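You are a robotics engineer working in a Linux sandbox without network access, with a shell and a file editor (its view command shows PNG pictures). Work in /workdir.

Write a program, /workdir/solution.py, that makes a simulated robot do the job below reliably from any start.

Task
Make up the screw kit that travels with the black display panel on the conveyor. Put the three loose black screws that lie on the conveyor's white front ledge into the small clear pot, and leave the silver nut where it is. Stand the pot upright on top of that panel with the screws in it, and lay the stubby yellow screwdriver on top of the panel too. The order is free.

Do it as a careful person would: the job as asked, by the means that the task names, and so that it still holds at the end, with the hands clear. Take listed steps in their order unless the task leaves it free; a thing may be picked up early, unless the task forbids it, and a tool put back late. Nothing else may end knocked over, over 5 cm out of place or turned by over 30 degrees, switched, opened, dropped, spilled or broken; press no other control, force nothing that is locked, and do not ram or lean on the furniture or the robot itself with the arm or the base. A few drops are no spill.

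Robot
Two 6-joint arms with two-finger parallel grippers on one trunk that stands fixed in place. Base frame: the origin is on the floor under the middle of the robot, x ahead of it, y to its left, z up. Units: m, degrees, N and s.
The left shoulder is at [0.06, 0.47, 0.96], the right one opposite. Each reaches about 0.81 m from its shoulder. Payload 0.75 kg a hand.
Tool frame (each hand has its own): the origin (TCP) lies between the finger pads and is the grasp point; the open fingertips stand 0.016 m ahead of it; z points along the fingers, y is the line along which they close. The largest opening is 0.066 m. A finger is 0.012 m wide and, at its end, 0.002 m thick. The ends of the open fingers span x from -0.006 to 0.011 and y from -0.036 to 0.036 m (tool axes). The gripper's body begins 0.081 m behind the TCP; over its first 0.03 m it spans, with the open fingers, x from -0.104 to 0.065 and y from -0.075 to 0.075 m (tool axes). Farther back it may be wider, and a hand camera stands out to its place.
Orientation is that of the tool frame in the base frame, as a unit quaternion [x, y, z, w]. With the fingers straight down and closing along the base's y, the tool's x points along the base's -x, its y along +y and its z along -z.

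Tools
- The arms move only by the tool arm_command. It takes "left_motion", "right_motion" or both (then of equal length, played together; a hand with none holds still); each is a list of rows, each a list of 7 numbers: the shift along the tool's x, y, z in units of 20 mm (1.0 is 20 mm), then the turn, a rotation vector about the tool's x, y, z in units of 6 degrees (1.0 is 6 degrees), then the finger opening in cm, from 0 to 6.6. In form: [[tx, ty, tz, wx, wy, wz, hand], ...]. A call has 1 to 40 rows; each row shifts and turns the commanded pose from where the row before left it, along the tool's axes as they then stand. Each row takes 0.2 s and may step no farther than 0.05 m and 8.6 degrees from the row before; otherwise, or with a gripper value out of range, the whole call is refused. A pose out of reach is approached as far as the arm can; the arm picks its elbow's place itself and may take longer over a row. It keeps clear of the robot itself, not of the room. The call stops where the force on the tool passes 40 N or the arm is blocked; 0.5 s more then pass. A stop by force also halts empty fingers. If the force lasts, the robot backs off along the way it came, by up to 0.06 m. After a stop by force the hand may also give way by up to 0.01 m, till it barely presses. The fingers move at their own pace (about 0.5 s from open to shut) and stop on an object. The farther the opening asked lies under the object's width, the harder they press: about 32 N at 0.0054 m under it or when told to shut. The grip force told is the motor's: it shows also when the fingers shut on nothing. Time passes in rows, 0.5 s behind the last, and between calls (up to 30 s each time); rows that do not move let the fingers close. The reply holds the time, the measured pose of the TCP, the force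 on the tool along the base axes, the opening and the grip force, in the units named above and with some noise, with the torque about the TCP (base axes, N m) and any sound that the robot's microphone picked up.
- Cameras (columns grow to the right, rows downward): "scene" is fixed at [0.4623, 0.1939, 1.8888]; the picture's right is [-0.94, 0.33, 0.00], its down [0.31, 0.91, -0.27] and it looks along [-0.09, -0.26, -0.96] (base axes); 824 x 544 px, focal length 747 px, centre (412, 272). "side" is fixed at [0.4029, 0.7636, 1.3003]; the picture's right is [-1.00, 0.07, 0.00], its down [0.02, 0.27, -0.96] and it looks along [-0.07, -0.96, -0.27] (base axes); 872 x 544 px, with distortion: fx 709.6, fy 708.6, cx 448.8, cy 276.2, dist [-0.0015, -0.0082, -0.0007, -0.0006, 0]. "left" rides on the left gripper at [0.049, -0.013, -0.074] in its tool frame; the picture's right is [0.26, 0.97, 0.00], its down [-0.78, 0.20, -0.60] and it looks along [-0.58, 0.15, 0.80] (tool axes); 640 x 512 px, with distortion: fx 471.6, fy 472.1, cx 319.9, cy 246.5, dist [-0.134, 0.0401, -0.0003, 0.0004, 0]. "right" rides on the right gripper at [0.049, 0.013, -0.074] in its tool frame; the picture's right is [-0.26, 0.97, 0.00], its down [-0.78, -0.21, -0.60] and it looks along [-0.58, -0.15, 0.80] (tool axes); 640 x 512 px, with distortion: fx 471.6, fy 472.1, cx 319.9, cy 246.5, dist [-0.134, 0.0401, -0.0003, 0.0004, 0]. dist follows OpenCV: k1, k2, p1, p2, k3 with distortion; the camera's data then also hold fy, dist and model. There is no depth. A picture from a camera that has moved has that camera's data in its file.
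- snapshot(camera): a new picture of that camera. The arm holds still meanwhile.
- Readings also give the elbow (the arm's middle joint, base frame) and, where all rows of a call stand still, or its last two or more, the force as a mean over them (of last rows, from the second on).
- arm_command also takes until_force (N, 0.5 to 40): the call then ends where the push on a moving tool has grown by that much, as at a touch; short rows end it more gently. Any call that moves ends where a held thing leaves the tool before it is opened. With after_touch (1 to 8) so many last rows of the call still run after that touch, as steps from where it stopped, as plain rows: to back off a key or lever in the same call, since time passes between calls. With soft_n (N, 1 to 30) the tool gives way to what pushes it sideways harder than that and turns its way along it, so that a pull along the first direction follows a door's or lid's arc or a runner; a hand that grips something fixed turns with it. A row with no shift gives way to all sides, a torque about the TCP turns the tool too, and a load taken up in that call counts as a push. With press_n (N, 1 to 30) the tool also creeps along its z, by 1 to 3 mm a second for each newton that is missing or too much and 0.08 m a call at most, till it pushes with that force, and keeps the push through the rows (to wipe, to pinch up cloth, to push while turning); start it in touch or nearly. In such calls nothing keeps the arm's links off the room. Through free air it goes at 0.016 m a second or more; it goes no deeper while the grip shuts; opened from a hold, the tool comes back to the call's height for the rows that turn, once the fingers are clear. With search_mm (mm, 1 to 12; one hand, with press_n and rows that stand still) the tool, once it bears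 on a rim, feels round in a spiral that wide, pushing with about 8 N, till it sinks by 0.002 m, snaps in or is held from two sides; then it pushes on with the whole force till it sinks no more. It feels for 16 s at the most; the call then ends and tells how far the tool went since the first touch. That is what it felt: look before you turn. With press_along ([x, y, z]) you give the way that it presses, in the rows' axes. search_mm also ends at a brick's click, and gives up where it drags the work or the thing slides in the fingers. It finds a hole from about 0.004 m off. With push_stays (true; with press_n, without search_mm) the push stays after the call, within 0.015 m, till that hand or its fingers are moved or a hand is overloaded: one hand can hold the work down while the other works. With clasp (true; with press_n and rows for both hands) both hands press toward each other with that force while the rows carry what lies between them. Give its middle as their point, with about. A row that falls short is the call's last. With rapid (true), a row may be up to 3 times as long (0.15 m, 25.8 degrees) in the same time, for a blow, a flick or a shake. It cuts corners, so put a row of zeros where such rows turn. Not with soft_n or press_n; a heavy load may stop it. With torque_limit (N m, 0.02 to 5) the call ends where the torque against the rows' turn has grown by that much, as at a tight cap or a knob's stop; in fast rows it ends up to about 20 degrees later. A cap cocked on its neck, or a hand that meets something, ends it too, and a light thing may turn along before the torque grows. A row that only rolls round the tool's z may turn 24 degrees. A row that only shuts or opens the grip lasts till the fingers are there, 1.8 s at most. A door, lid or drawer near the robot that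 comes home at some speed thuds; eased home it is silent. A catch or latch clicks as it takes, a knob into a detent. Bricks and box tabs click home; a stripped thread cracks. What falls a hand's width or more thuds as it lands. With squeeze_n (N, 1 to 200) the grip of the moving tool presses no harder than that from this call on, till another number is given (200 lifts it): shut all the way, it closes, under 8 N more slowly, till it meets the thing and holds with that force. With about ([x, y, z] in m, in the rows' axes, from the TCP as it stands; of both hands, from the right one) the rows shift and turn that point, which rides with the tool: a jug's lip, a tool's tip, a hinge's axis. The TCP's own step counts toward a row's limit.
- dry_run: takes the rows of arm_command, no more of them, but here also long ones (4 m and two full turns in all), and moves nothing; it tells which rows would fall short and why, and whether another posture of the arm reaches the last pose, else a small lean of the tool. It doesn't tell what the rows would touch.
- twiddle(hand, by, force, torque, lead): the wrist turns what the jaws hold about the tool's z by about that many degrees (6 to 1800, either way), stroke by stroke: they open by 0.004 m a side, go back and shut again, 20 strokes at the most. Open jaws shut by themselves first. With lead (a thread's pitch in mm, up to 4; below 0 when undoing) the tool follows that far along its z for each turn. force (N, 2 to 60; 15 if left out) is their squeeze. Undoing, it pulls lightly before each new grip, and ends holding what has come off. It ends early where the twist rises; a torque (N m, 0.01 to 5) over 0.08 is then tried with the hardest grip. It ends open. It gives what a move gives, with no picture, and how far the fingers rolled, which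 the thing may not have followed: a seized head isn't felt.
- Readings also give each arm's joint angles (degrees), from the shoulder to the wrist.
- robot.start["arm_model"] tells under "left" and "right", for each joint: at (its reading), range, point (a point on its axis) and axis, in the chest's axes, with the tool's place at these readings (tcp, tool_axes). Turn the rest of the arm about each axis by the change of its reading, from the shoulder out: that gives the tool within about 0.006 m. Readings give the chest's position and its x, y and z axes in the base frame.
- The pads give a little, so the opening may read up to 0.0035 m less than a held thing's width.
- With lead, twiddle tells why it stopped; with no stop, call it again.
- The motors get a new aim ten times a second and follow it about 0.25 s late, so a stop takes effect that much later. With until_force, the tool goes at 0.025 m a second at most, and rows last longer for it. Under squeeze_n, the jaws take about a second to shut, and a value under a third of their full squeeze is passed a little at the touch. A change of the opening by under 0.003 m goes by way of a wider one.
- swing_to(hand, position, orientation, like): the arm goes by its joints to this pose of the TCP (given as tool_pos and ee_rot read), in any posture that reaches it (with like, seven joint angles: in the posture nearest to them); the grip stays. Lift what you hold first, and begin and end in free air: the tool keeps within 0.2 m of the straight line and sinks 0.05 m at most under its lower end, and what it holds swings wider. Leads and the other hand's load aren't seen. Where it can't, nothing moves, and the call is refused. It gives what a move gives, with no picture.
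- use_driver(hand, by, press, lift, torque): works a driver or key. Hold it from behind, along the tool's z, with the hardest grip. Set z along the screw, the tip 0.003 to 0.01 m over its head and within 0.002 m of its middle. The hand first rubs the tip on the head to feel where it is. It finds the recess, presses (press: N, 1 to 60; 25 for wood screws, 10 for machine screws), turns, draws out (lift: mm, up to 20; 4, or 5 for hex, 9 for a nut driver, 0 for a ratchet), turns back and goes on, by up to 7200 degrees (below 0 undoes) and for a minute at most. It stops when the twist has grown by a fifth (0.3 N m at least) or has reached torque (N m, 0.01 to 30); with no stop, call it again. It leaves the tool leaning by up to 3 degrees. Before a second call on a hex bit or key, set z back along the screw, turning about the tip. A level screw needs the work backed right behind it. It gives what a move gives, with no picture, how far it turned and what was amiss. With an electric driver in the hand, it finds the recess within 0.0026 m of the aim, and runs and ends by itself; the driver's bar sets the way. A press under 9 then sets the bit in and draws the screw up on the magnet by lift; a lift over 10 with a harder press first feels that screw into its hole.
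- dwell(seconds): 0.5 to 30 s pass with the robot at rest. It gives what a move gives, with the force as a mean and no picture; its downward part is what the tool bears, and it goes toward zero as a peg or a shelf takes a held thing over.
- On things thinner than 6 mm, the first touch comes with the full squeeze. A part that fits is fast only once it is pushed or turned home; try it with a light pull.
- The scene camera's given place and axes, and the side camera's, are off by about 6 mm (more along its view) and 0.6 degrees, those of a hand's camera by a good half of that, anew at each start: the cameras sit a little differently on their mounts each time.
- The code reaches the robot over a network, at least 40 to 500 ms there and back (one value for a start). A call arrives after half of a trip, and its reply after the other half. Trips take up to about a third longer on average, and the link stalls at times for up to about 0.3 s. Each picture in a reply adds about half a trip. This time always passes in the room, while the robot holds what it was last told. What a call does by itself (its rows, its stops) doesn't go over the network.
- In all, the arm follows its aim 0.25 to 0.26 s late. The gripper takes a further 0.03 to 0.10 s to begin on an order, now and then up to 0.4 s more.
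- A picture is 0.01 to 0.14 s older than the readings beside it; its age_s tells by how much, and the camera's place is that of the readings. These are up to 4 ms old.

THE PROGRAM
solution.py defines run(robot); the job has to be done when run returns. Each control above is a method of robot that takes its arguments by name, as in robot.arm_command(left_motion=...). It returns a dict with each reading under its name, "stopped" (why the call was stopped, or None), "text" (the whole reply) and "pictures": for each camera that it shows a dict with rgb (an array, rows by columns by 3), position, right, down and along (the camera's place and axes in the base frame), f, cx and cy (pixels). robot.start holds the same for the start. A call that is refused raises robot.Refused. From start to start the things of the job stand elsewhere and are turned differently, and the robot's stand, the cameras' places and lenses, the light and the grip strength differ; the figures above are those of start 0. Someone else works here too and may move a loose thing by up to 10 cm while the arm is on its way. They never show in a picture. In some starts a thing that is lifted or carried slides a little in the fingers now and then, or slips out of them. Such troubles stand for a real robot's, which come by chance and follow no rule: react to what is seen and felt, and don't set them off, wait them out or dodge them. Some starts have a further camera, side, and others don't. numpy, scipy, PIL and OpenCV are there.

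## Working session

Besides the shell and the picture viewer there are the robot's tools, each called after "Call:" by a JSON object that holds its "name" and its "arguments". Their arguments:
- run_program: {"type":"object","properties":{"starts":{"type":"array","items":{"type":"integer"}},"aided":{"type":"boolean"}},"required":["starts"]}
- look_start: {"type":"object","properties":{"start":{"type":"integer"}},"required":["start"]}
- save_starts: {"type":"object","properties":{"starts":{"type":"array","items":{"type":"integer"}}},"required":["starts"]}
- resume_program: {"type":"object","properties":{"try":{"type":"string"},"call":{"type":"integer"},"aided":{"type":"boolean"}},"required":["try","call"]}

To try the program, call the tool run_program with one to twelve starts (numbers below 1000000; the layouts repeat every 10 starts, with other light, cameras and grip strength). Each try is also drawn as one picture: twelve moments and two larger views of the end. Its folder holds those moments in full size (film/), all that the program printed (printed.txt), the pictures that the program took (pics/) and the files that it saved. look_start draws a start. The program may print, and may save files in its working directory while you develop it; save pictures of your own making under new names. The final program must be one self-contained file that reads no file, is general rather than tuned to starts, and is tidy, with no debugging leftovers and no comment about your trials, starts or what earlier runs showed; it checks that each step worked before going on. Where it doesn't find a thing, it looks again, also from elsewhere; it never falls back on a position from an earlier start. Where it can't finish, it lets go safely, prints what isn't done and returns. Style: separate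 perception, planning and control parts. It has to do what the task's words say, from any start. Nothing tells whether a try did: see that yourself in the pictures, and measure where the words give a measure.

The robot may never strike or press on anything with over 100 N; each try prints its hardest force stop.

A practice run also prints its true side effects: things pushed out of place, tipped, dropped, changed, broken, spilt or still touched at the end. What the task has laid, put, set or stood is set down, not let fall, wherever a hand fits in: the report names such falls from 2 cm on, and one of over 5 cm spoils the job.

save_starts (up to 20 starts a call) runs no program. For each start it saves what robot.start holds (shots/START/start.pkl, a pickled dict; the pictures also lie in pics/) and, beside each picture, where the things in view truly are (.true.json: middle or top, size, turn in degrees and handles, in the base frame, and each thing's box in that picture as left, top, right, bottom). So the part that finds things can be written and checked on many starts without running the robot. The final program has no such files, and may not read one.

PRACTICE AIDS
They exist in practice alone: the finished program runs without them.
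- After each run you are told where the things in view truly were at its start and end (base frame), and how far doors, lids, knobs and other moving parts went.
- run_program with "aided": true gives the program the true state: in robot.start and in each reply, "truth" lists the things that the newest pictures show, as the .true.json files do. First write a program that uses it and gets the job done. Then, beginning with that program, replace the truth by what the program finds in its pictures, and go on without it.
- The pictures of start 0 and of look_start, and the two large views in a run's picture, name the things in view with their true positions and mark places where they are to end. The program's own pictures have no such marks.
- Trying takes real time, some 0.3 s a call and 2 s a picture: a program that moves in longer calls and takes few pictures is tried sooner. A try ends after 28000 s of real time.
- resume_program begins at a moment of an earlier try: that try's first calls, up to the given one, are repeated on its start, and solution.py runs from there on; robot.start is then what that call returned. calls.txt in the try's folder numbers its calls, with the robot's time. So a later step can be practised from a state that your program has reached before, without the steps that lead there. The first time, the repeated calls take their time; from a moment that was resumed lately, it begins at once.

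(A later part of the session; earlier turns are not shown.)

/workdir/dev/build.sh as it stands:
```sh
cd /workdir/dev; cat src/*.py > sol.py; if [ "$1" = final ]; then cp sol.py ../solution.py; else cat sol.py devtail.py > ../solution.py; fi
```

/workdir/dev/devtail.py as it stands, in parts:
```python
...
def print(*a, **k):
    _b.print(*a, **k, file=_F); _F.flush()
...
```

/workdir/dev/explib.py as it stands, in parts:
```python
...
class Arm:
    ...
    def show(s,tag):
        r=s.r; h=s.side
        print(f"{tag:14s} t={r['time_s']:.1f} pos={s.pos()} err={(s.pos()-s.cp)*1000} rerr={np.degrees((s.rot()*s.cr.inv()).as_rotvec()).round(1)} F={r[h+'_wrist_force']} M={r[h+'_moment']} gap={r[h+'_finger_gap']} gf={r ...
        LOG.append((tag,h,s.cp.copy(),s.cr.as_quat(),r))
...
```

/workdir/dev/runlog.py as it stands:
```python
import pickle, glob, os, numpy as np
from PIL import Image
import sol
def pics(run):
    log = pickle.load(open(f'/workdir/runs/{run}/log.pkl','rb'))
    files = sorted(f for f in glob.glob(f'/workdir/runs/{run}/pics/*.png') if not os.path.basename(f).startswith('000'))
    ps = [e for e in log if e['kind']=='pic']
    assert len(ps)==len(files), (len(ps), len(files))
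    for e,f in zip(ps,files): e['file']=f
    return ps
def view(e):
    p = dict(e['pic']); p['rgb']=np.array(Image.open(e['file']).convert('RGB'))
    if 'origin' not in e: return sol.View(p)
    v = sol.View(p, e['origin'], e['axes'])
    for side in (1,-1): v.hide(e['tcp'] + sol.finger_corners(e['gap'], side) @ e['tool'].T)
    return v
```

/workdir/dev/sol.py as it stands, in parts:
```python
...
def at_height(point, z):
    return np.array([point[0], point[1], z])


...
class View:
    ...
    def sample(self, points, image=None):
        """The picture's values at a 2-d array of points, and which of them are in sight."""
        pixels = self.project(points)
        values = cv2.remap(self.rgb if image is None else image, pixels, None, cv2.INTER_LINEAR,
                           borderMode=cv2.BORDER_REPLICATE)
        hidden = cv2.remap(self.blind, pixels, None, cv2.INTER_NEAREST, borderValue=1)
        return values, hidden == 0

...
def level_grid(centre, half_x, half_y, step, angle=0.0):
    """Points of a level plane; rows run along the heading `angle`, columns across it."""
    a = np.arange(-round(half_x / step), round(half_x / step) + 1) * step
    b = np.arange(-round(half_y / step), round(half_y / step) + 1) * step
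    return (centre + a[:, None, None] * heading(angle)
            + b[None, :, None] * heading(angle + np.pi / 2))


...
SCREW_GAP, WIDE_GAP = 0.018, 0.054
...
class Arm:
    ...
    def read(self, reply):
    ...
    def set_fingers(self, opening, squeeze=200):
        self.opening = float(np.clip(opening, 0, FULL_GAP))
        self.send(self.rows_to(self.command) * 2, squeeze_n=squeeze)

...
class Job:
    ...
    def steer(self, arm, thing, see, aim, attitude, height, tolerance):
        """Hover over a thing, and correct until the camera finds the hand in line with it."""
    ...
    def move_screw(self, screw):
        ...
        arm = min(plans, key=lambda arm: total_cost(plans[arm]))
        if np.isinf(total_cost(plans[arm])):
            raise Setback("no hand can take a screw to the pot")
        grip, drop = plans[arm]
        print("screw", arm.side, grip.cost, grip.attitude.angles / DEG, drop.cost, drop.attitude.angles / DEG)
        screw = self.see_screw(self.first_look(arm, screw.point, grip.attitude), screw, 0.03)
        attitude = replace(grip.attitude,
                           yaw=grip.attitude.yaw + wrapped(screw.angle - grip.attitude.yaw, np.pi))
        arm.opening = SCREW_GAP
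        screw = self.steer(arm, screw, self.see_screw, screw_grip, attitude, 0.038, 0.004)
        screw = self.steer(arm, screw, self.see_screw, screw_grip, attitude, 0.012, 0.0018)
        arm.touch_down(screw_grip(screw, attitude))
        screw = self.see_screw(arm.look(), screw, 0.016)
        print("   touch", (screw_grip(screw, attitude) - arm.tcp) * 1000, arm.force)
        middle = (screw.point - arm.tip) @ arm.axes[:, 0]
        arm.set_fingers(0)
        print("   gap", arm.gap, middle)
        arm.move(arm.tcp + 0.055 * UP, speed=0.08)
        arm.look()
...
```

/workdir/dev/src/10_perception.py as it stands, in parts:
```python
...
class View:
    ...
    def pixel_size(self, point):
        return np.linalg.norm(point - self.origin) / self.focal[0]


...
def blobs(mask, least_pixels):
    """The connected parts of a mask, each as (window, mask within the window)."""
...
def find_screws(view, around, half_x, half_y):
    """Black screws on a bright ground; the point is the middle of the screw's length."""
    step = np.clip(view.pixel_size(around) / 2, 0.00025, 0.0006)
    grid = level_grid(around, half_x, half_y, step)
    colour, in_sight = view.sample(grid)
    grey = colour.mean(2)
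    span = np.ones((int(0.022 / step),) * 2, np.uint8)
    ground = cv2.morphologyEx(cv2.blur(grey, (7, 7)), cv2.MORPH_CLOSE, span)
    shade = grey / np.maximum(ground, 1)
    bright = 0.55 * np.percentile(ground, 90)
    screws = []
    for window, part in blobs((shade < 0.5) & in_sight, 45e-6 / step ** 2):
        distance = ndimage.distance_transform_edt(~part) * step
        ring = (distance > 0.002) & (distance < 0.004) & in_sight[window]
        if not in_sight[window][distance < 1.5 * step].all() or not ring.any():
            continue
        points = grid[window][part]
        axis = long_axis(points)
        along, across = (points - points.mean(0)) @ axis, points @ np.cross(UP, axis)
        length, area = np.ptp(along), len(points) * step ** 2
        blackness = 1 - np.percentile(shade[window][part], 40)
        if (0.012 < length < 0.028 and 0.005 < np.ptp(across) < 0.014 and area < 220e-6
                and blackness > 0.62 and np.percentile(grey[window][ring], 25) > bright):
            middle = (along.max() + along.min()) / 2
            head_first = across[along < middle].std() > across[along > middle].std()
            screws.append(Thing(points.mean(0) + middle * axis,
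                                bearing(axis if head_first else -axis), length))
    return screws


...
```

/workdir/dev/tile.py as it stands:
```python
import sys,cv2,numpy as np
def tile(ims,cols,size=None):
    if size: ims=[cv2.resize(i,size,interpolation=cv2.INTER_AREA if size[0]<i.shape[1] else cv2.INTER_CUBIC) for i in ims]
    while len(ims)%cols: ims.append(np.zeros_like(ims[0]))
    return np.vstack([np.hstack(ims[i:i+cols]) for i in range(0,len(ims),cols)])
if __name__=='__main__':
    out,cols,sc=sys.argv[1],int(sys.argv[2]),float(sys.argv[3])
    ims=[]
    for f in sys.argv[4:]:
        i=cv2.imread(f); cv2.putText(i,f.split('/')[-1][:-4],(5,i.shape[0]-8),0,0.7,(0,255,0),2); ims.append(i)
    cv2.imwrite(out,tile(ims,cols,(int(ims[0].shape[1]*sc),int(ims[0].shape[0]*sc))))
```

Call:
{"name": "run_program", "arguments": {"starts": [5,0,2], "aided": true}}

```text
start 5: the program ran to its end; ended at 162 s after 125 calls; force stops 0; side effects: none; picture: runs/005_start5/film.png
truly, at the start (base frame, m): black screw middle [0.373, -0.078, 0.903], turned -90.0 degrees; small pot middle [0.363, 0.006, 0.915], turned 40.0 degrees; black screw middle [0.373, 0.058, 0.903], turned -90.0 degrees; black screw middle [0.353, 0.132, 0.903], turned -90.0 degrees; display panel middle [0.562, 0.069, 1.011], turned -90.0 degrees; stubby screwdriver middle [0.339, 0.258, 0.916], turned -151.0 degrees; conveyor roller middle [0.441, -0.456, 0.881], turned to -0.0 degrees (shut 0.0, open 360.0); conveyor roller middle [0.441, -0.506, 0.881], turned to -0.0 degrees (shut 0.0, open 360.0); conveyor roller middle [0.441, -0.405, 0.881], turned to 0.0 degrees (shut 0.0, open 360.0); conveyor roller middle [0.441, -0.557, 0.881], turned to -0.0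 degrees (shut 0.0, open 360.0); steel nut middle [0.363, 0.37, 0.903], turned -90.0 degrees; conveyor roller middle [0.441, -0.354, 0.881], turned to 0.0 degrees (shut 0.0, open 360.0); conveyor roller middle [0.441, 0.205, 0.881], turned to 0.0 degrees (shut 0.0, open 360.0); conveyor roller middle [0.441, 0.256, 0.881], turned to 0.0 degrees (shut 0.0, open 360.0); conveyor roller middle [0.441, 0.154, 0.881], turned to 0.0 degrees (shut 0.0, open 360.0); conveyor roller middle [0.441, -0.608, 0.881], turned to -0.0 degrees (shut 0.0, open 360.0)
truly, at the end (base frame, m): black screw middle [0.373, -0.078, 0.903], turned -90.0 degrees; small pot middle [0.363, 0.006, 0.915], turned 40.0 degrees; black screw middle [0.373, 0.058, 0.903], turned -90.0 degrees; black screw middle [0.353, 0.132, 0.903], turned -90.0 degrees; display panel middle [0.562, 0.069, 1.011], turned -90.0 degrees; stubby screwdriver middle [0.496, 0.223, 1.036], turned -176.0 degrees; steel nut middle [0.363, 0.37, 0.903], turned -90.0 degrees; conveyor roller middle [0.441, -0.456, 0.881], turned to -0.0 degrees (shut 0.0, open 360.0); conveyor roller middle [0.441, -0.506, 0.881], turned to -0.0 degrees (shut 0.0, open 360.0); conveyor roller middle [0.441, 0.459, 0.881], turned to 0.0 degrees (shut 0.0, open 360.0); conveyor roller middle [0.441, -0.405, 0.881], turned to 0.0 degrees (shut 0.0, open 360.0); conveyor roller middle [0.441, 0.51, 0.881], turned to 0.0 degrees (shut 0.0, open 360.0); conveyor roller middle [0.441, 0.408, 0.881], turned to 0.0 degrees (shut 0.0, open 360.0); conveyor roller middle [0.441, -0.557, 0.881], turned to -0.0 degrees (shut 0.0, open 360.0); conveyor roller middle [0.441, -0.354, 0.881], turned to 0.0 degrees (shut 0.0, open 360.0); conveyor roller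 middle [0.441, 0.56, 0.881], turned to 0.0 degrees (shut 0.0, open 360.0)
truly, parts that move: conveyor roller turns from 0 (shut) to 360 (open) degrees: -0 at the start, -0 to -0 on the way, -0 at the end; conveyor roller turns from 0 (shut) to 360 (open) degrees: -0 at the start, -0 to -0 on the way, -0 at the end; conveyor roller turns from 0 (shut) to 360 (open) degrees: 0 at the start, 0 to 0 on the way, 0 at the end; conveyor roller turns from 0 (shut) to 360 (open) degrees: -0 at the start, -0 to -0 on the way, -0 at the end; conveyor roller turns from 0 (shut) to 360 (open) degrees: 0 at the start, 0 to 0 on the way, 0 at the end; conveyor roller turns from 0 (shut) to 360 (open) degrees: 0 at the start, 0 to 0 on the way, 0 at the end; conveyor roller turns from 0 (shut) to 360 (open) degrees: 0 at the start, 0 to 0 on the way, 0 at the end; conveyor roller turns from 0 (shut) to 360 (open) degrees: 0 at the start, 0 to 0 on the way, 0 at the end
SETBACK the screw is not where it was
SETBACK the screw is not where it was
SETBACK the screw is not where it was

start 0: the program ran to its end; ended at 156 s after 107 calls; force stops 0; side effects: none; picture: runs/005_start0/film.png
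truly, at the start (base frame, m): black screw middle [0.373, -0.178, 0.903], turned -90.0 degrees; small pot middle [0.349, -0.094, 0.915], turned -158.0 degrees; black screw middle [0.373, -0.042, 0.903], turned -90.0 degrees; black screw middle [0.353, 0.032, 0.903], turned -90.0 degrees; display panel middle [0.562, -0.031, 1.011], turned -90.0 degrees; stubby screwdriver middle [0.357, 0.163, 0.916], turned -149.0 degrees; front panel screw middle [0.492, -0.076, 1.022], turned to 1440.0 degrees (shut 0.0, open 1440.0); steel nut middle [0.363, 0.27, 0.903], turned -90.0 degrees; conveyor roller middle [0.441, 0.105, 0.881], turned to 0.0 degrees (shut 0.0, open 360.0); conveyor roller middle [0.441, 0.054, 0.881], turned to 0.0 degrees (shut 0.0, open 360.0); conveyor roller middle [0.441, -0.098, 0.881], turned to 0.0 degrees (shut 0.0, open 360.0); conveyor roller middle [0.441, -0.149, 0.881], turned to 0.0 degrees (shut 0.0, open 360.0); conveyor roller middle [0.441, 0.156, 0.881], turned to 0.0 degrees (shut 0.0, open 360.0); conveyor roller middle [0.441, -0.048, 0.881], turned to 0.0 degrees (shut 0.0, open 360.0); conveyor roller middle [0.441, 0.003, 0.881], turned to 0.0 degrees (shut 0.0, open 360.0); conveyor roller middle [0.441, -0.2, 0.881], turned to 0.0 degrees (shut 0.0, open 360.0)
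truly, at the end (base frame, m): black screw middle [0.373, -0.178, 0.903], turned -90.0 degrees; small pot middle [0.349, -0.094, 0.915], turned -158.0 degrees; black screw middle [0.373, -0.042, 0.903], turned -90.0 degrees; black screw middle [0.353, 0.032, 0.903], turned -90.0 degrees; display panel middle [0.562, -0.031, 1.011], turned -90.0 degrees; stubby screwdriver middle [0.534, 0.102, 1.036], turned 169.0 degrees; conveyor roller middle [0.441, -0.454, 0.881], turned to 0.0 degrees (shut 0.0, open 360.0); conveyor roller middle [0.441, -0.505, 0.881], turned to 0.0 degrees (shut 0.0, open 360.0); conveyor roller middle [0.441, -0.403, 0.881], turned to 0.0 degrees (shut 0.0, open 360.0); conveyor roller middle [0.441, -0.556, 0.881], turned to -0.0 degrees (shut 0.0, open 360.0); steel nut middle [0.363, 0.27, 0.903], turned -90.0 degrees; conveyor roller middle [0.441, -0.352, 0.881], turned to 0.0 degrees (shut 0.0, open 360.0); conveyor roller middle [0.441, -0.606, 0.881], turned to -0.0 degrees (shut 0.0, open 360.0); conveyor roller middle [0.441, -0.302, 0.881], turned to 0.0 degrees (shut 0.0, open 360.0); conveyor roller middle [0.441, -0.657, 0.881], turned to -0.0 degrees (shut 0.0, open 360.0); conveyor roller middle [0.441, 0.257, 0.881], turned to 0.0 degrees (shut 0.0, open 360.0)
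truly, parts that move: front panel screw turns from 0 (shut) to 1440 (open) degrees: 1440 at the start, 1440 to 1440 on the way, 1440 at the end; conveyor roller turns from 0 (shut) to 360 (open) degrees: 0 at the start, 0 to 0 on the way, 0 at the end; conveyor roller turns from 0 (shut) to 360 (open) degrees: 0 at the start, 0 to 0.1 on the way, 0.1 at the end; conveyor roller turns from 0 (shut) to 360 (open) degrees: 0 at the start, 0 to 0 on the way, 0 at the end; conveyor roller turns from 0 (shut) to 360 (open) degrees: 0 at the start, 0 to 0 on the way, 0 at the end; conveyor roller turns from 0 (shut) to 360 (open) degrees: 0 at the start, 0 to 0 on the way, 0 at the end; conveyor roller turns from 0 (shut) to 360 (open) degrees: 0 at the start, 0 to 0.1 on the way, 0.1 at the end; conveyor roller turns from 0 (shut) to 360 (open) degrees: 0 at the start, 0 to 0.1 on the way, 0.1 at the end
SETBACK the screw is not where it was
SETBACK the screw is not where it was
SETBACK the screw is not where it was

start 2: the program ran to its end; ended at 121 s after 74 calls; force stops 0; side effects: none; picture: runs/005_start2/film.png
truly, at the start (base frame, m): black screw middle [0.323, -0.078, 0.903], turned -90.0 degrees; small pot middle [0.332, -0.027, 0.915], turned -175.0 degrees; black screw middle [0.323, 0.058, 0.903], turned -90.0 degrees; black screw middle [0.303, 0.132, 0.903], turned -90.0 degrees; display panel middle [0.512, 0.069, 1.011], turned -90.0 degrees; stubby screwdriver middle [0.306, 0.263, 0.916], turned -148.0 degrees; front panel screw middle [0.442, 0.024, 1.022], turned to 1440.0 degrees (shut 0.0, open 1440.0); conveyor roller middle [0.391, -0.456, 0.881], turned to -0.0 degrees (shut 0.0, open 360.0); conveyor roller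 middle [0.391, -0.506, 0.881], turned to -0.0 degrees (shut 0.0, open 360.0); conveyor roller middle [0.391, -0.405, 0.881], turned to 0.0 degrees (shut 0.0, open 360.0); conveyor roller middle [0.391, -0.557, 0.881], turned to -0.0 degrees (shut 0.0, open 360.0); conveyor roller middle [0.391, -0.354, 0.881], turned to 0.0 degrees (shut 0.0, open 360.0); conveyor roller middle [0.391, 0.154, 0.881], turned to 0.0 degrees (shut 0.0, open 360.0); conveyor roller middle [0.391, -0.608, 0.881], turned to -0.0 degrees (shut 0.0, open 360.0); conveyor roller middle [0.391, 0.103, 0.881], turned to 0.0 degrees (shut 0.0, open 360.0); conveyor roller middle [0.391, 0.205, 0.881], turned to 0.0 degrees (shut 0.0, open 360.0)
truly, at the end (base frame, m): black screw middle [0.323, -0.078, 0.903], turned -90.0 degrees; small pot middle [0.332, -0.027, 0.915], turned -175.0 degrees; black screw middle [0.323, 0.058, 0.903], turned -90.0 degrees; black screw middle [0.303, 0.132, 0.903], turned -90.0 degrees; display panel middle [0.512, 0.073, 1.011], turned -90.0 degrees; stubby screwdriver middle [0.509, 0.22, 1.036], turned 179.0 degrees; steel nut middle [0.313, 0.37, 0.903], turned -90.0 degrees; conveyor roller middle [0.391, 0.459, 0.881], turned to 0.0 degrees (shut 0.0, open 360.0); conveyor roller middle [0.391, 0.51, 0.881], turned to 0.0 degrees (shut 0.0, open 360.0); conveyor roller middle [0.391, 0.408, 0.881], turned to 0.0 degrees (shut 0.0, open 360.0); conveyor roller middle [0.391, -0.456, 0.881], turned to -0.0 degrees (shut 0.0, open 360.0); conveyor roller middle [0.391, -0.506, 0.881], turned to -0.0 degrees (shut 0.0, open 360.0); conveyor roller middle [0.391, -0.405, 0.881], turned to 0.0 degrees (shut 0.0, open 360.0); conveyor roller middle [0.391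, 0.56, 0.881], turned to 0.0 degrees (shut 0.0, open 360.0); conveyor roller middle [0.391, -0.557, 0.881], turned to -0.0 degrees (shut 0.0, open 360.0); conveyor roller middle [0.391, -0.354, 0.881], turned to 0.0 degrees (shut 0.0, open 360.0)
truly, parts that move: front panel screw turns from 0 (shut) to 1440 (open) degrees: 1440 at the start, 1440 to 1440 on the way, 1440 at the end; conveyor roller turns from 0 (shut) to 360 (open) degrees: -0 at the start, -0 to -0 on the way, -0 at the end; conveyor roller turns from 0 (shut) to 360 (open) degrees: -0 at the start, -0 to -0 on the way, -0 at the end; conveyor roller turns from 0 (shut) to 360 (open) degrees: 0 at the start, 0 to 0 on the way, 0 at the end; conveyor roller turns from 0 (shut) to 360 (open) degrees: -0 at the start, -0 to -0 on the way, -0 at the end; conveyor roller turns from 0 (shut) to 360 (open) degrees: 0 at the start, 0 to 0 on the way, 0 at the end; conveyor roller turns from 0 (shut) to 360 (open) degrees: 0 at the start, 0 to 0 on the way, 0 at the end; conveyor roller turns from 0 (shut) to 360 (open) degrees: -0 at the start, -0 to -0 on the way, -0 at the end
SETBACK the screw is not where it was
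SETBACK the screw is not where it was
SETBACK the screw is not where it was
```

```bash
cd /workdir/runs; for s in 5 0 2; do echo == $s; awk '/^screw/{c++} c==1' 005_start$s/trace.txt | cut -c1-160 | head -24; done; echo; grep -B12 -A3 "   touch" 005_start2/trace.txt | head -20 | cut -c1-160
```

```text
== 5
screw left 0.25 [-13.1499  10.       0.    ] 0.3600000000000001 [330.  12.   0.]
~  l t=83.0 to [0.3515 0.1062 1.05  ] by [  94.8 -361.8  -53.3] err [-3.1  0.3  3.7] F [-10.2  14.4  -6.1] gap 0.0655
~  l t=84.5 to [0.3839 0.0658 0.9853] by [ 35.5 -40.7 -68.4] err [ 7.3  2.8 -2.1] F [-13.1  16.2  -4.4] gap 0.0655
~  l t=85.7 to [0.3839 0.0658 0.9853] by [-7.3 -2.8  2.1] err [-2.1 -1.1 -6.2] F [ 10.7 -13.5   2.8] gap 0.0655
#  pic 14 left
~  l t=87.3 to [0.3761 0.0621 0.9542] by [ -6.6  -3.1 -25.7] err [ 0.3 -1.3  1. ] F [ 2.9 -3.7  6.8] gap 0.0179
#  pic 15 left
   steer h=0.038 miss=[-2.2547 -0.6844 -1.2993] ang=-15 sc=0.0206 z=0.9035
~  l t=88.8 to [0.3753 0.0604 0.9282] by [ -2.3  -0.7 -27.3] err [ 0.4 -0.5 -0.5] F [ 2.4 -3.3  5.9] gap 0.0179
#  pic 16 left
   steer h=0.012 miss=[-2.9287 -0.8257 -0.2638] ang=-15 sc=0.0211 z=0.9035
~  l t=90.2 to [0.374  0.0596 0.9282] by [-2.9 -0.8 -0.3] err [ 0.8  0.4 -1. ] F [ 6.1 -8.4 -0.7] gap 0.0179
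#  pic 17 left
   steer h=0.012 miss=[-2.4616 -0.7478  0.1471] ang=-14 sc=0.0210 z=0.9035
~  l t=91.5 to [0.3737 0.0594 0.9282] by [-2.5 -0.7  0.1] err [ 0.8  0.8 -1.1] F [  9.6 -13.    1. ] gap 0.0179
#  pic 18 left
   steer h=0.012 miss=[-2.144  -0.9852  0.224 ] ang=-15 sc=0.0210 z=0.9035
~  l t=92.9 to [0.3737 0.0594 0.9282] by [-2.1 -1.   0.2] err [-0.4  0.  -1.5] F [  8.5 -10.7  -0.3] gap 0.0179
#  pic 19 left
   steer h=0.012 miss=[-0.4033 -0.4794  0.9116] ang=-15 sc=0.0210 z=0.9035
~  l t=94.5 to [0.3739 0.0594 0.9202] by [-0.4 -0.5 -7.1] err [-0.4 -1.3  0.2] F [0.9 0.8 5.2] gap 0.0179
~    touch_down tcp [0.3738 0.0573 0.9186] F [ 2.5 -2.9  5.8] gap 0.0179
~    touch_down tcp [0.3735 0.0577 0.9164] F [ 2.8 -3.3  5.4] gap 0.0179
~    touch_down tcp [0.3735 0.0577 0.9155] F [ 6.3 -8.7 13.9] gap 0.0182
== 0
screw right 0.16000000000000003 [-10.4521   8.       0.    ] 0.04000000000000001 [0. 4. 0.]
~  r t=90.8 to [ 0.3453 -0.1069  1.05  ] by [ 85.  363.1 -51.1] err [-2.4 -0.6 -0.6] F [ -9.1 -13.1  -8.2] gap 0.066
~  r t=92.5 to [ 0.377  -0.0666  0.9855] by [ 34.1  40.9 -63.9] err [ 1.5  0.2 -1.2] F [-11.3 -15.4  -4.3] gap 0.066
#  pic 14 right
~  r t=94.4 to [ 0.3763 -0.0441  0.9542] by [ -4.6  22.4 -30.2] err [ 1.7  1.3 -0.3] F [-12.3 -19.2  -5.8] gap 0.018
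#  pic 15 right
SETBACK the screw is not where it was
~  r t=96.7 to [ 0.3583 -0.0721  1.09  ] by [-21.7 -29.  135.7] err [ -0.9   1.9 -16. ] F [-2.3 -4.3 -8.7] gap 0.018
~  r t=99.8 to [ 0.2599 -0.47    1.1   ] by [ -97.5 -399.8   26. ] err [-1.5  0.  -0.4] F [9.4 1.6 4.9] gap 0.018
#  pic 16 scene
Layout(conveyor=Conveyor(angle=np.float64(0.0), ledge=array([0.36, 0.  , 0.9 ]), panel=array([ 0.56 , -0.044,  1.023]), screen=array([0.56 , 0.054, 1.023])), sc
== 2
screw right 0.25 [12.0868 10.      0.    ] 0.3600000000000001 [ 0. 12.  0.]
~  r t=78.1 to [ 0.3079 -0.1326  1.05  ] by [ 47.3 338.  -49.7] err [-0.4 -0.7 -2. ] F [ -7.4 -11.   -4.8] gap 0.066
~  r t=79.9 to [ 0.3354 -0.0951  0.9853] by [ 27.9  38.2 -62.7] err [-0.2 -0.1  2. ] F [ -9.6 -11.5  -1.7] gap 0.066
#  pic 12 right
~  r t=81.8 to [ 0.3112 -0.0706  0.9542] by [-25.1  26.  -33.1] err [-0.7  1.4  0.3] F [ 1.1 -0.9  4.5] gap 0.0182
#  pic 13 right
SETBACK the screw is not where it was
~  r t=84.0 to [ 0.2947 -0.0976  1.09  ] by [-17.  -27.  135.1] err [ -0.    0.6 -11.2] F [ 1.   1.  -7.1] gap 0.0182
~  r t=87.7 to [ 0.2601 -0.4699  1.1   ] by [ -34.6 -372.9   21.2] err [-3.1  1.7  4. ] F [8.9 2.1 3.2] gap 0.0182
#  pic 14 scene
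Layout(conveyor=Conveyor(angle=np.float64(0.008726646259971648), ledge=array([ 0.32  , -0.0005,  0.9   ]), panel=array([0.5155, 0.0572, 1.023 ]), screen=array([

   steer h=0.030 miss=[-0.6136  0.0307 -2.2158] ang=-152 sc=1424.0000 z=0.9165
~  l t=48.5 to [0.3221 0.2668 0.9221] by [ -0.6   0.  -32.2] err [ 0.3  0.3 -0.5] F [ 2.1 -2.4  8. ] gap 0.0541
#  pic 7 left
~    set_fingers tcp [0.3222 0.2674 0.9212] F [-1.6  0.9  5.8] gap 0.0345
   gap 0.0345
#  pic 8 left
~  l t=52.1 to [0.3203 0.268  0.9708] by [ 0.  0. 50.] err [-1.8  1.9 -9.4] F [ -0.1   1.6 -10.9] gap 0.0345
~  l t=54.5 to [0.3085 0.2114 1.0742] by [-10.  -58.5 112.8] err [ 0.1 -0.5 -0.5] F [ -7.1  14.3 -10. ] gap 0.0345
~  l t=57.9 to [0.5289 0.2114 1.0742] by [220.3   0.5   0.5] err [-0.9 -1.4 -3.3] F [-20.8  14.4 -11.7] gap 0.0345
#  pic 9 left
~  l t=59.5 to [0.5289 0.2114 1.0582] by [  2.8   0.1 -12.7] err [ 1.6  1.  -4.9] F [ 7.3 -5.1  7.4] gap 0.0345
~  l t=60.6 to [0.5289 0.2114 1.0482] by [-1.6 -1.  -5.1] err [-0.5 -0.3  0. ] F [15.  -9.6  7.9] gap 0.0345
~    touch_down tcp [0.5283 0.2108 1.0473] F [12.6 -8.   7.4] gap 0.0345
~    touch_down tcp [0.5281 0.2109 1.043 ] F [15.9 -9.6  6.8] gap 0.0345
~    touch_down tcp [0.5284 0.2108 1.0419] F [ 17.9 -11.9  10.2] gap 0.0345
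~    touch_down tcp [0.5285 0.2108 1.0419] F [ 17.1 -12.4  11. ] gap 0.0345
~    touch_down tcp [0.5285 0.2107 1.0419] F [ 17.6 -11.5  12. ] gap 0.0345
   touch [0.4317 0.6533 2.3   ] [ 17.6 -11.5  12. ] 0.0345
~    set_fingers tcp [0.5276 0.2109 1.0386] F [ 15.6 -11.5   8. ] gap 0.0405
~    set_fingers tcp [0.5268 0.2092 1.0385] F [12.  -8.8  6.8] gap 0.066
```

```bash
cd /workdir/dev; cat > show.py <<'E'
import sys, subprocess
from runlog import pics
# usage: show.py cols scale run:k,k,k run:k ...
files=[]
for a in sys.argv[3:]:
    run,ks=a.split(':'); ps=pics(run)
    for k in ks.split(','):
        if '-' in k[1:]:
            a,b=k.split('-'); files+= [p['file'] for p in ps[int(a):int(b)+1]]
        else: files.append(ps[int(k)]['file'])
subprocess.run(['python3','tile.py','../pics/t.png',sys.argv[1],sys.argv[2]]+files)
E
python3 show.py 3 0.8 005_start5:19,20 005_start0:14,15 005_start2:12,13; awk '/^screw/{c++} c==1' ../runs/005_start5/trace.txt | cut -c1-160 | sed -n 24,30p
```

```text
~    touch_down tcp [0.3735 0.0577 0.9155] F [ 6.3 -8.7 13.9] gap 0.0182
~    touch_down tcp [0.3735 0.0576 0.9154] F [  5.8 -10.4  16.2] gap 0.0184
~    touch_down tcp [0.3735 0.0576 0.9154] F [ 6.2 -9.1 17.8] gap 0.0184
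#  pic 20 left
SETBACK the screw is not where it was
~  l t=100.7 to [0.3473 0.0938 1.09  ] by [-27.3  35.8 173.8] err [-2.1  1.7 -2.8] F [ 0.7  1.2 -9.1] gap 0.0179
~  l t=104.5 to [0.26   0.4698 1.1   ] by [-85.2 374.3  12.8] err [ 0.  -1.   2.6] F [11.  -1.4  7.1] gap 0.0179
```

View /workdir/pics/t.png

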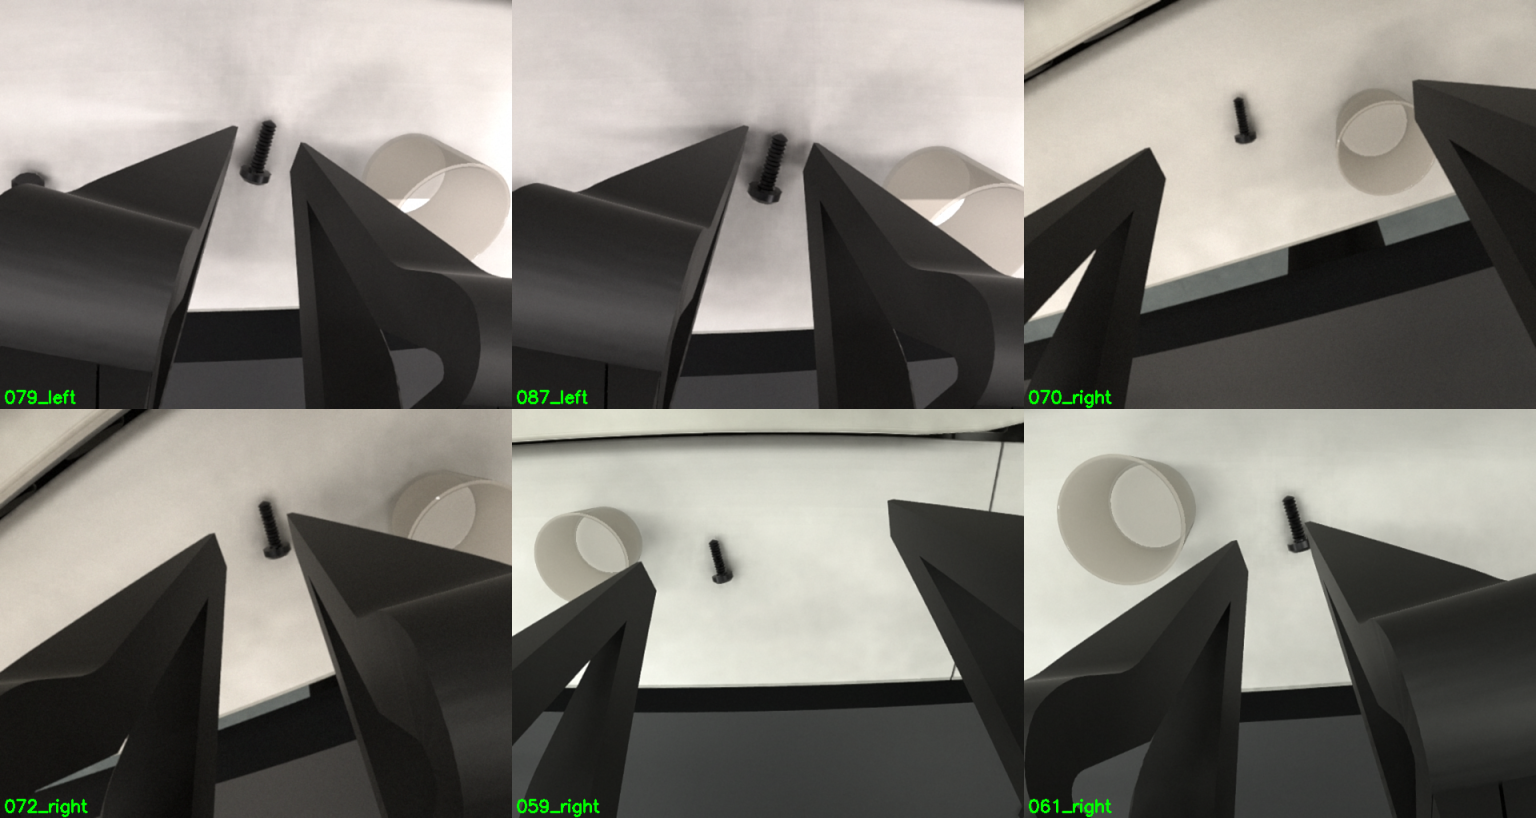

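```bash
cd /workdir/dev; python3 - <<'E'
p='src/10_perception.py'; s=open(p).read()
s=s.replace("""    bright = 0.55 * np.percentile(ground, 90)
    screws = []
    for window, part in blobs((shade < 0.5) & in_sight, 45e-6 / step ** 2):""","""    bright = 0.5 * np.percentile(ground, 90)
    black = shade < (0.5 if view.pixel_size(around) > 0.0006 else 0.33)
    screws = []
    for window, part in blobs(ndimage.binary_fill_holes(black & in_sight), 45e-6 / step ** 2):""")
s=s.replace("np.percentile(grey[window][ring], 25) > bright","np.percentile(grey[window][ring], 35) > bright")
open(p,'w').write(s)
p='src/40_job.py'; s=open(p).read()
s=s.replace("""        arm.opening = SCREW_GAP
        screw = self.steer(arm, screw, self.see_screw, screw_grip, attitude, 0.038, 0.004)
""","""        arm.opening = 2 * SCREW_GAP
        screw = self.steer(arm, screw, self.see_screw, screw_grip, attitude, 0.042, 0.004)
        arm.set_fingers(SCREW_GAP)
""")
open(p,'w').write(s)
E
sh build.sh; cat > b1.py <<'E'
from runlog import *
from sol import *
ps = pics('005_start5')
for k in range(14,21): print(k, find_screws(view(ps[k]), np.array([0.375,0.06,0.9035]), .036,.036))
E
python3 b1.py
```

```text
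14 [Thing(point=array([0.37725534, 0.06171508, 0.9035    ]), angle=np.float64(-0.2586549858367182), score=np.float64(0.019874452223384596))]
15 [Thing(point=array([0.37641157, 0.06000992, 0.9035    ]), angle=np.float64(-0.2646620888677723), score=np.float64(0.020083836287673747))]
16 [Thing(point=array([0.37515862, 0.05911493, 0.9035    ]), angle=np.float64(-0.2846183529598673), score=np.float64(0.02049978697546377))]
17 [Thing(point=array([0.37502549, 0.05888459, 0.9035    ]), angle=np.float64(-0.2871467253005084), score=np.float64(0.020428242404345785))]
18 [Thing(point=array([0.37492534, 0.05885478, 0.9035    ]), angle=np.float64(-0.28218079656745776), score=np.float64(0.020462038412874604))]
19 [Thing(point=array([0.37515163, 0.05896508, 0.9035    ]), angle=np.float64(-0.28742267633385327), score=np.float64(0.02042808751036651))]
20 []
```

Call:
{"name": "run_program", "arguments": {"starts": [5,2], "aided": true}}

```text
start 5: the program crashed; ended at 101 s after 71 calls; force stops 0; side effects: none; picture: runs/006_start5/film.png
truly, at the start (base frame, m): black screw middle [0.373, -0.078, 0.903], turned -90.0 degrees; small pot middle [0.363, 0.006, 0.915], turned 40.0 degrees; black screw middle [0.373, 0.058, 0.903], turned -90.0 degrees; black screw middle [0.353, 0.132, 0.903], turned -90.0 degrees; display panel middle [0.562, 0.069, 1.011], turned -90.0 degrees; stubby screwdriver middle [0.339, 0.258, 0.916], turned -151.0 degrees; conveyor roller middle [0.441, -0.456, 0.881], turned to -0.0 degrees (shut 0.0, open 360.0); conveyor roller middle [0.441, -0.506, 0.881], turned to -0.0 degrees (shut 0.0, open 360.0); conveyor roller middle [0.441, -0.405, 0.881], turned to 0.0 degrees (shut 0.0, open 360.0); conveyor roller middle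 [0.441, -0.557, 0.881], turned to -0.0 degrees (shut 0.0, open 360.0); steel nut middle [0.363, 0.37, 0.903], turned -90.0 degrees; conveyor roller middle [0.441, -0.354, 0.881], turned to 0.0 degrees (shut 0.0, open 360.0); conveyor roller middle [0.441, 0.205, 0.881], turned to 0.0 degrees (shut 0.0, open 360.0); conveyor roller middle [0.441, 0.256, 0.881], turned to 0.0 degrees (shut 0.0, open 360.0); conveyor roller middle [0.441, 0.154, 0.881], turned to 0.0 degrees (shut 0.0, open 360.0); conveyor roller middle [0.441, -0.608, 0.881], turned to -0.0 degrees (shut 0.0, open 360.0)
truly, at the end (base frame, m): black screw middle [0.373, -0.078, 0.903], turned -90.0 degrees; small pot middle [0.363, 0.006, 0.915], turned 40.0 degrees; black screw middle [0.373, 0.058, 0.903], turned -90.0 degrees; black screw middle [0.353, 0.132, 0.903], turned -90.0 degrees; display panel middle [0.562, 0.069, 1.011], turned -90.0 degrees; stubby screwdriver middle [0.499, 0.227, 1.036], turned -176.0 degrees; steel nut middle [0.363, 0.37, 0.903], turned -90.0 degrees; conveyor roller middle [0.441, -0.456, 0.881], turned to -0.0 degrees (shut 0.0, open 360.0); conveyor roller middle [0.441, -0.506, 0.881], turned to -0.0 degrees (shut 0.0, open 360.0); conveyor roller middle [0.441, 0.459, 0.881], turned to 0.0 degrees (shut 0.0, open 360.0); conveyor roller middle [0.441, -0.405, 0.881], turned to 0.0 degrees (shut 0.0, open 360.0); conveyor roller middle [0.441, 0.51, 0.881], turned to 0.0 degrees (shut 0.0, open 360.0); conveyor roller middle [0.441, 0.408, 0.881], turned to 0.0 degrees (shut 0.0, open 360.0); conveyor roller middle [0.441, -0.557, 0.881], turned to -0.0 degrees (shut 0.0, open 360.0); conveyor roller middle [0.441, 0.56, 0.881], turned to 0.0 degrees (shut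 0.0, open 360.0); conveyor roller middle [0.441, -0.354, 0.881], turned to 0.0 degrees (shut 0.0, open 360.0)
truly, parts that move: conveyor roller turns from 0 (shut) to 360 (open) degrees: -0 at the start, -0 to -0 on the way, -0 at the end; conveyor roller turns from 0 (shut) to 360 (open) degrees: -0 at the start, -0 to -0 on the way, -0 at the end; conveyor roller turns from 0 (shut) to 360 (open) degrees: 0 at the start, 0 to 0 on the way, 0 at the end; conveyor roller turns from 0 (shut) to 360 (open) degrees: -0 at the start, -0 to -0 on the way, -0 at the end; conveyor roller turns from 0 (shut) to 360 (open) degrees: 0 at the start, 0 to 0 on the way, 0 at the end; conveyor roller turns from 0 (shut) to 360 (open) degrees: 0 at the start, 0 to 0 on the way, 0 at the end; conveyor roller turns from 0 (shut) to 360 (open) degrees: 0 at the start, 0 to 0 on the way, 0 at the end; conveyor roller turns from 0 (shut) to 360 (open) degrees: 0 at the start, 0 to 0 on the way, 0 at the end
SETBACK the screw is not where it was
Traceback (most recent call last):
  File "solution.py", line 1085, in run
    try: _run(_Spy(robot))
         ~~~~^^^^^^^^^^^^^
  File "solution.py", line 1043, in run
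    Job(robot).run()
    ~~~~~~~~~~~~~~^^
  File "solution.py", line 1029, in run
    self.move_to_panel(self.layout.driver)
    ~~~~~~~~~~~~~~~~~~^^^^^^^^^^^^^^^^^^^^
  File "solution.py", line 993, in move_to_panel
    plans = {arm: plan_transfer(arm.linkage.shoulder, layout, thing) for arm in self.arms}
                  ~~~~~~~~~~~~~^^^^^^^^^^^^^^^^^^^^^^^^^^^^^^^^^^^^^
  File "solution.py", line 616, in plan_transfer
    yaws = thing.angle / DEG + np.add.outer([0, 180], np.arange(-15, 16, 3)).ravel()
           ^^^^^^^^^^^
AttributeError: 'NoneType' object has no attribute 'angle'

start 2: the program ran to its end; ended at 198 s after 150 calls; force stops 0; side effects: none; picture: runs/006_start2/film.png
truly, at the start (base frame, m): black screw middle [0.323, -0.078, 0.903], turned -90.0 degrees; small pot middle [0.332, -0.027, 0.915], turned -175.0 degrees; black screw middle [0.323, 0.058, 0.903], turned -90.0 degrees; black screw middle [0.303, 0.132, 0.903], turned -90.0 degrees; display panel middle [0.512, 0.069, 1.011], turned -90.0 degrees; stubby screwdriver middle [0.306, 0.263, 0.916], turned -148.0 degrees; front panel screw middle [0.442, 0.024, 1.022], turned to 1440.0 degrees (shut 0.0, open 1440.0); conveyor roller middle [0.391, -0.456, 0.881], turned to -0.0 degrees (shut 0.0, open 360.0); conveyor roller middle [0.391, -0.506, 0.881], turned to -0.0 degrees (shut 0.0, open 360.0); conveyor roller middle [0.391, -0.405, 0.881], turned to 0.0 degrees (shut 0.0, open 360.0); conveyor roller middle [0.391, -0.557, 0.881], turned to -0.0 degrees (shut 0.0, open 360.0); conveyor roller middle [0.391, -0.354, 0.881], turned to 0.0 degrees (shut 0.0, open 360.0); conveyor roller middle [0.391, 0.154, 0.881], turned to 0.0 degrees (shut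 0.0, open 360.0); conveyor roller middle [0.391, -0.608, 0.881], turned to -0.0 degrees (shut 0.0, open 360.0); conveyor roller middle [0.391, 0.103, 0.881], turned to 0.0 degrees (shut 0.0, open 360.0); conveyor roller middle [0.391, 0.205, 0.881], turned to 0.0 degrees (shut 0.0, open 360.0)
truly, at the end (base frame, m): black screw middle [0.331, -0.026, 0.908], turned -101.0 degrees; small pot middle [0.331, -0.026, 0.915], turned -174.0 degrees; black screw middle [0.323, 0.058, 0.903], turned -90.0 degrees; black screw middle [0.303, 0.132, 0.903], turned -90.0 degrees; display panel middle [0.512, 0.069, 1.011], turned -90.0 degrees; stubby screwdriver middle [0.512, 0.217, 1.036], turned 176.0 degrees; steel nut middle [0.313, 0.37, 0.903], turned -90.0 degrees; conveyor roller middle [0.391, 0.459, 0.881], turned to 0.0 degrees (shut 0.0, open 360.0); conveyor roller middle [0.391, -0.456, 0.881], turned to -0.0 degrees (shut 0.0, open 360.0); conveyor roller middle [0.391, -0.506, 0.881], turned to -0.0 degrees (shut 0.0, open 360.0); conveyor roller middle [0.391, 0.51, 0.881], turned to 0.0 degrees (shut 0.0, open 360.0); conveyor roller middle [0.391, 0.408, 0.881], turned to 0.0 degrees (shut 0.0, open 360.0); conveyor roller middle [0.391, -0.405, 0.881], turned to 0.0 degrees (shut 0.0, open 360.0); conveyor roller middle [0.391, -0.557, 0.881], turned to -0.0 degrees (shut 0.0, open 360.0); conveyor roller middle [0.391, 0.56, 0.881], turned to 0.0 degrees (shut 0.0, open 360.0); conveyor roller middle [0.391, -0.354, 0.881], turned to 0.0 degrees (shut 0.0, open 360.0)
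truly, parts that move: front panel screw turns from 0 (shut) to 1440 (open) degrees: 1440 at the start, 1440 to 1440 on the way, 1440 at the end; conveyor roller turns from 0 (shut) to 360 (open) degrees: -0 at the start, -0 to -0 on the way, -0 at the end; conveyor roller turns from 0 (shut) to 360 (open) degrees: -0 at the start, -0 to -0 on the way, -0 at the end; conveyor roller turns from 0 (shut) to 360 (open) degrees: 0 at the start, 0 to 0 on the way, 0 at the end; conveyor roller turns from 0 (shut) to 360 (open) degrees: -0 at the start, -0 to -0 on the way, -0 at the end; conveyor roller turns from 0 (shut) to 360 (open) degrees: 0 at the start, 0 to 0 on the way, 0 at the end; conveyor roller turns from 0 (shut) to 360 (open) degrees: 0 at the start, 0 to 0 on the way, 0 at the end; conveyor roller turns from 0 (shut) to 360 (open) degrees: -0 at the start, -0 to -0 on the way, -0 at the end
SETBACK the screw is not where it was
SETBACK the screw is not where it was
SETBACK the screw is not where it was
```

```bash
cd /workdir/runs; for s in 5 2; do echo == $s; grep -v "^~" 006_start$s/trace.txt | awk '/^screw/{c++} c>=1' | cut -c1-130 | tr '\n' '|' | sed 's/#  pic/\n/g' ; done
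```

```text
== 5
screw left 0.25 [-13.2226  10.       0.    ] 0.3600000000000001 [330.  12.   0.]|
 13 left|
 14 left|   steer h=0.042 miss=[-3.7518 -2.1797  1.2121] ang=-15 sc=0.0202 z=0.9035|
 15 left|   steer h=0.042 miss=[-1.9791 -0.8687  0.9184] ang=-15 sc=0.0201 z=0.9035|
 16 left|   steer h=0.012 miss=[-1.7998 -0.8411 -1.8236] ang=-16 sc=0.0205 z=0.9035|
 17 left|   steer h=0.012 miss=[-1.3833 -0.475  -0.4312] ang=-16 sc=0.0205 z=0.9035|
 18 left|SETBACK the screw is not where it was|
 19 scene|Layout(conveyor=Conveyor(angle=np.float64(0.0), ledge=array([0.368, 0.   , 0.9  ]), panel=array([0.564, 0.07 , 1.023]), screen=arr|== 2
screw right 0.25 [12.1957 10.      0.    ] 0.3600000000000001 [ 0. 12.  0.]|
 14 right|
 15 right|   steer h=0.042 miss=[ 0.3709 -2.4519 -2.0861] ang=10 sc=0.0201 z=0.9035|
 16 right|   steer h=0.012 miss=[ 0.7983  0.4405 -0.1935] ang=12 sc=0.0207 z=0.9035|
 17 right|   touch [-0.8452 -0.9566 -0.9991] [ 1.9  5.6 16. ]|   gap 0.0035 -0.004782680902402765|
 18 right|
 19 right|
 20 right|   steer h=0.021 miss=[-0.1419 -1.0585 -0.7538] ang=0 sc=0.9647 z=0.9257|
 21 right|   in pot [-0.4686  0.241  -2.7572] 0.9279999999999999 0.8467284982854669|
 22 right|screw left 0.25 [-14.3188  10.       0.    ] 1.0635395750677725 [330.  20.   0.]|
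 23 left|
 24 left|   steer h=0.042 miss=[-0.3105 -1.3572  1.0961] ang=-13 sc=0.0197 z=0.9035|
 25 left|   steer h=0.012 miss=[ 0.5903 -0.9305 -1.1497] ang=-13 sc=0.0201 z=0.9035|
 26 left|SETBACK the screw is not where it was|
 27 scene|Layout(conveyor=Conveyor(angle=np.float64(0.008726646259971648), ledge=array([ 0.32  , -0.0005,  0.9   ]), panel=array([0.5155, 0.|screw left 0.25 [-14.5214  10.       0.    ] 1.0366694617841112 [330.  20.   0.]|
 28 left|
 29 left|   steer h=0.042 miss=[-1.6581 -0.5215 -0.9598] ang=-13 sc=0.0198 z=0.9035|
 30 left|   steer h=0.012 miss=[-0.5897 -1.7563  0.3926] ang=-13 sc=0.0202 z=0.9035|
 31 left|   steer h=0.012 miss=[ 1.5231 -2.7366 -0.4415] ang=-13 sc=0.0201 z=0.9035|
 32 left|   steer h=0.012 miss=[ 0.2325 -1.5491 -0.1419] ang=-13 sc=0.0202 z=0.9035|
 33 left|SETBACK the screw is not where it was|
 34 scene|Layout(conveyor=Conveyor(angle=np.float64(0.008726646259971648), ledge=array([ 0.32  , -0.0005,  0.9   ]), panel=array([0.5155, 0.|screw left 0.25 [-14.3722  10.       0.    ] 1.035829751826193 [330.  20.   0.]|
 35 left|
 36 left|   steer h=0.042 miss=[-0.315  -2.4231  1.4991] ang=-13 sc=0.0198 z=0.9035|
 37 left|   steer h=0.012 miss=[ 0.2583 -0.3321 -0.3141] ang=-13 sc=0.0203 z=0.9035|
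 38 left|SETBACK the screw is not where it was|
 39 scene|Layout(conveyor=Conveyor(angle=np.float64(0.008726646259971648), ledge=array([ 0.32  , -0.0005,  0.9   ]), panel=array([0.5155, 0.|
```

```bash
cd /workdir/dev; python3 show.py 4 0.62 006_start2:17-22,26 006_start5:18
```

```text
(no output)
```

View /workdir/pics/t.png

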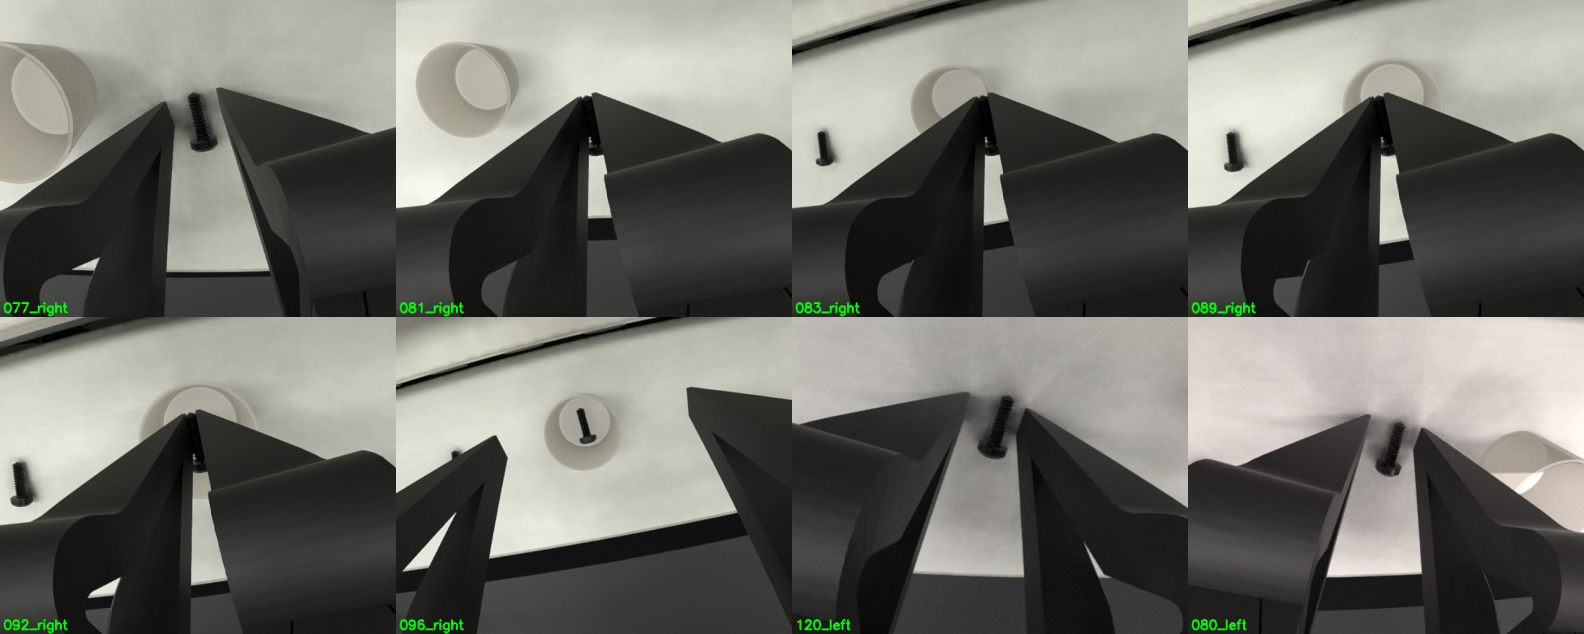

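```bash
cd /workdir/dev; cat > b1.py <<'E'
from runlog import *
from sol import *
ims=[]
for run,k in (('006_start2',26),('006_start5',18),('006_start2',17)):
    e = pics(run)[k]; v=view(e)
    around = at_height(e['tcp'],0.9035)
    step = np.clip(v.pixel_size(around) / 2, 0.00025, 0.0006)
    grid = level_grid(around, 0.036,0.036, step)
    colour, in_sight = v.sample(grid)
    grey = colour.mean(2)
    span = np.ones((int(0.022 / step),) * 2, np.uint8)
    ground = cv2.morphologyEx(cv2.blur(grey, (7, 7)), cv2.MORPH_CLOSE, span)
    shade = grey / np.maximum(ground, 1)
    ims.append(np.hstack([grey, ground, 255*(shade<0.33), 255*in_sight]))
    print(find_screws(v, around, .036,.036), np.percentile(ground,90))
Image.fromarray(np.vstack(ims).astype(np.uint8)).save('../pics/t2.png')
E
python3 b1.py
```

```text
[] 169.40059
[] 213.70973
[Thing(point=array([ 0.31645231, -0.07766704,  0.9035    ]), angle=np.float64(0.15224976485027042), score=np.float64(0.02092704298740517))] 178.9784
```

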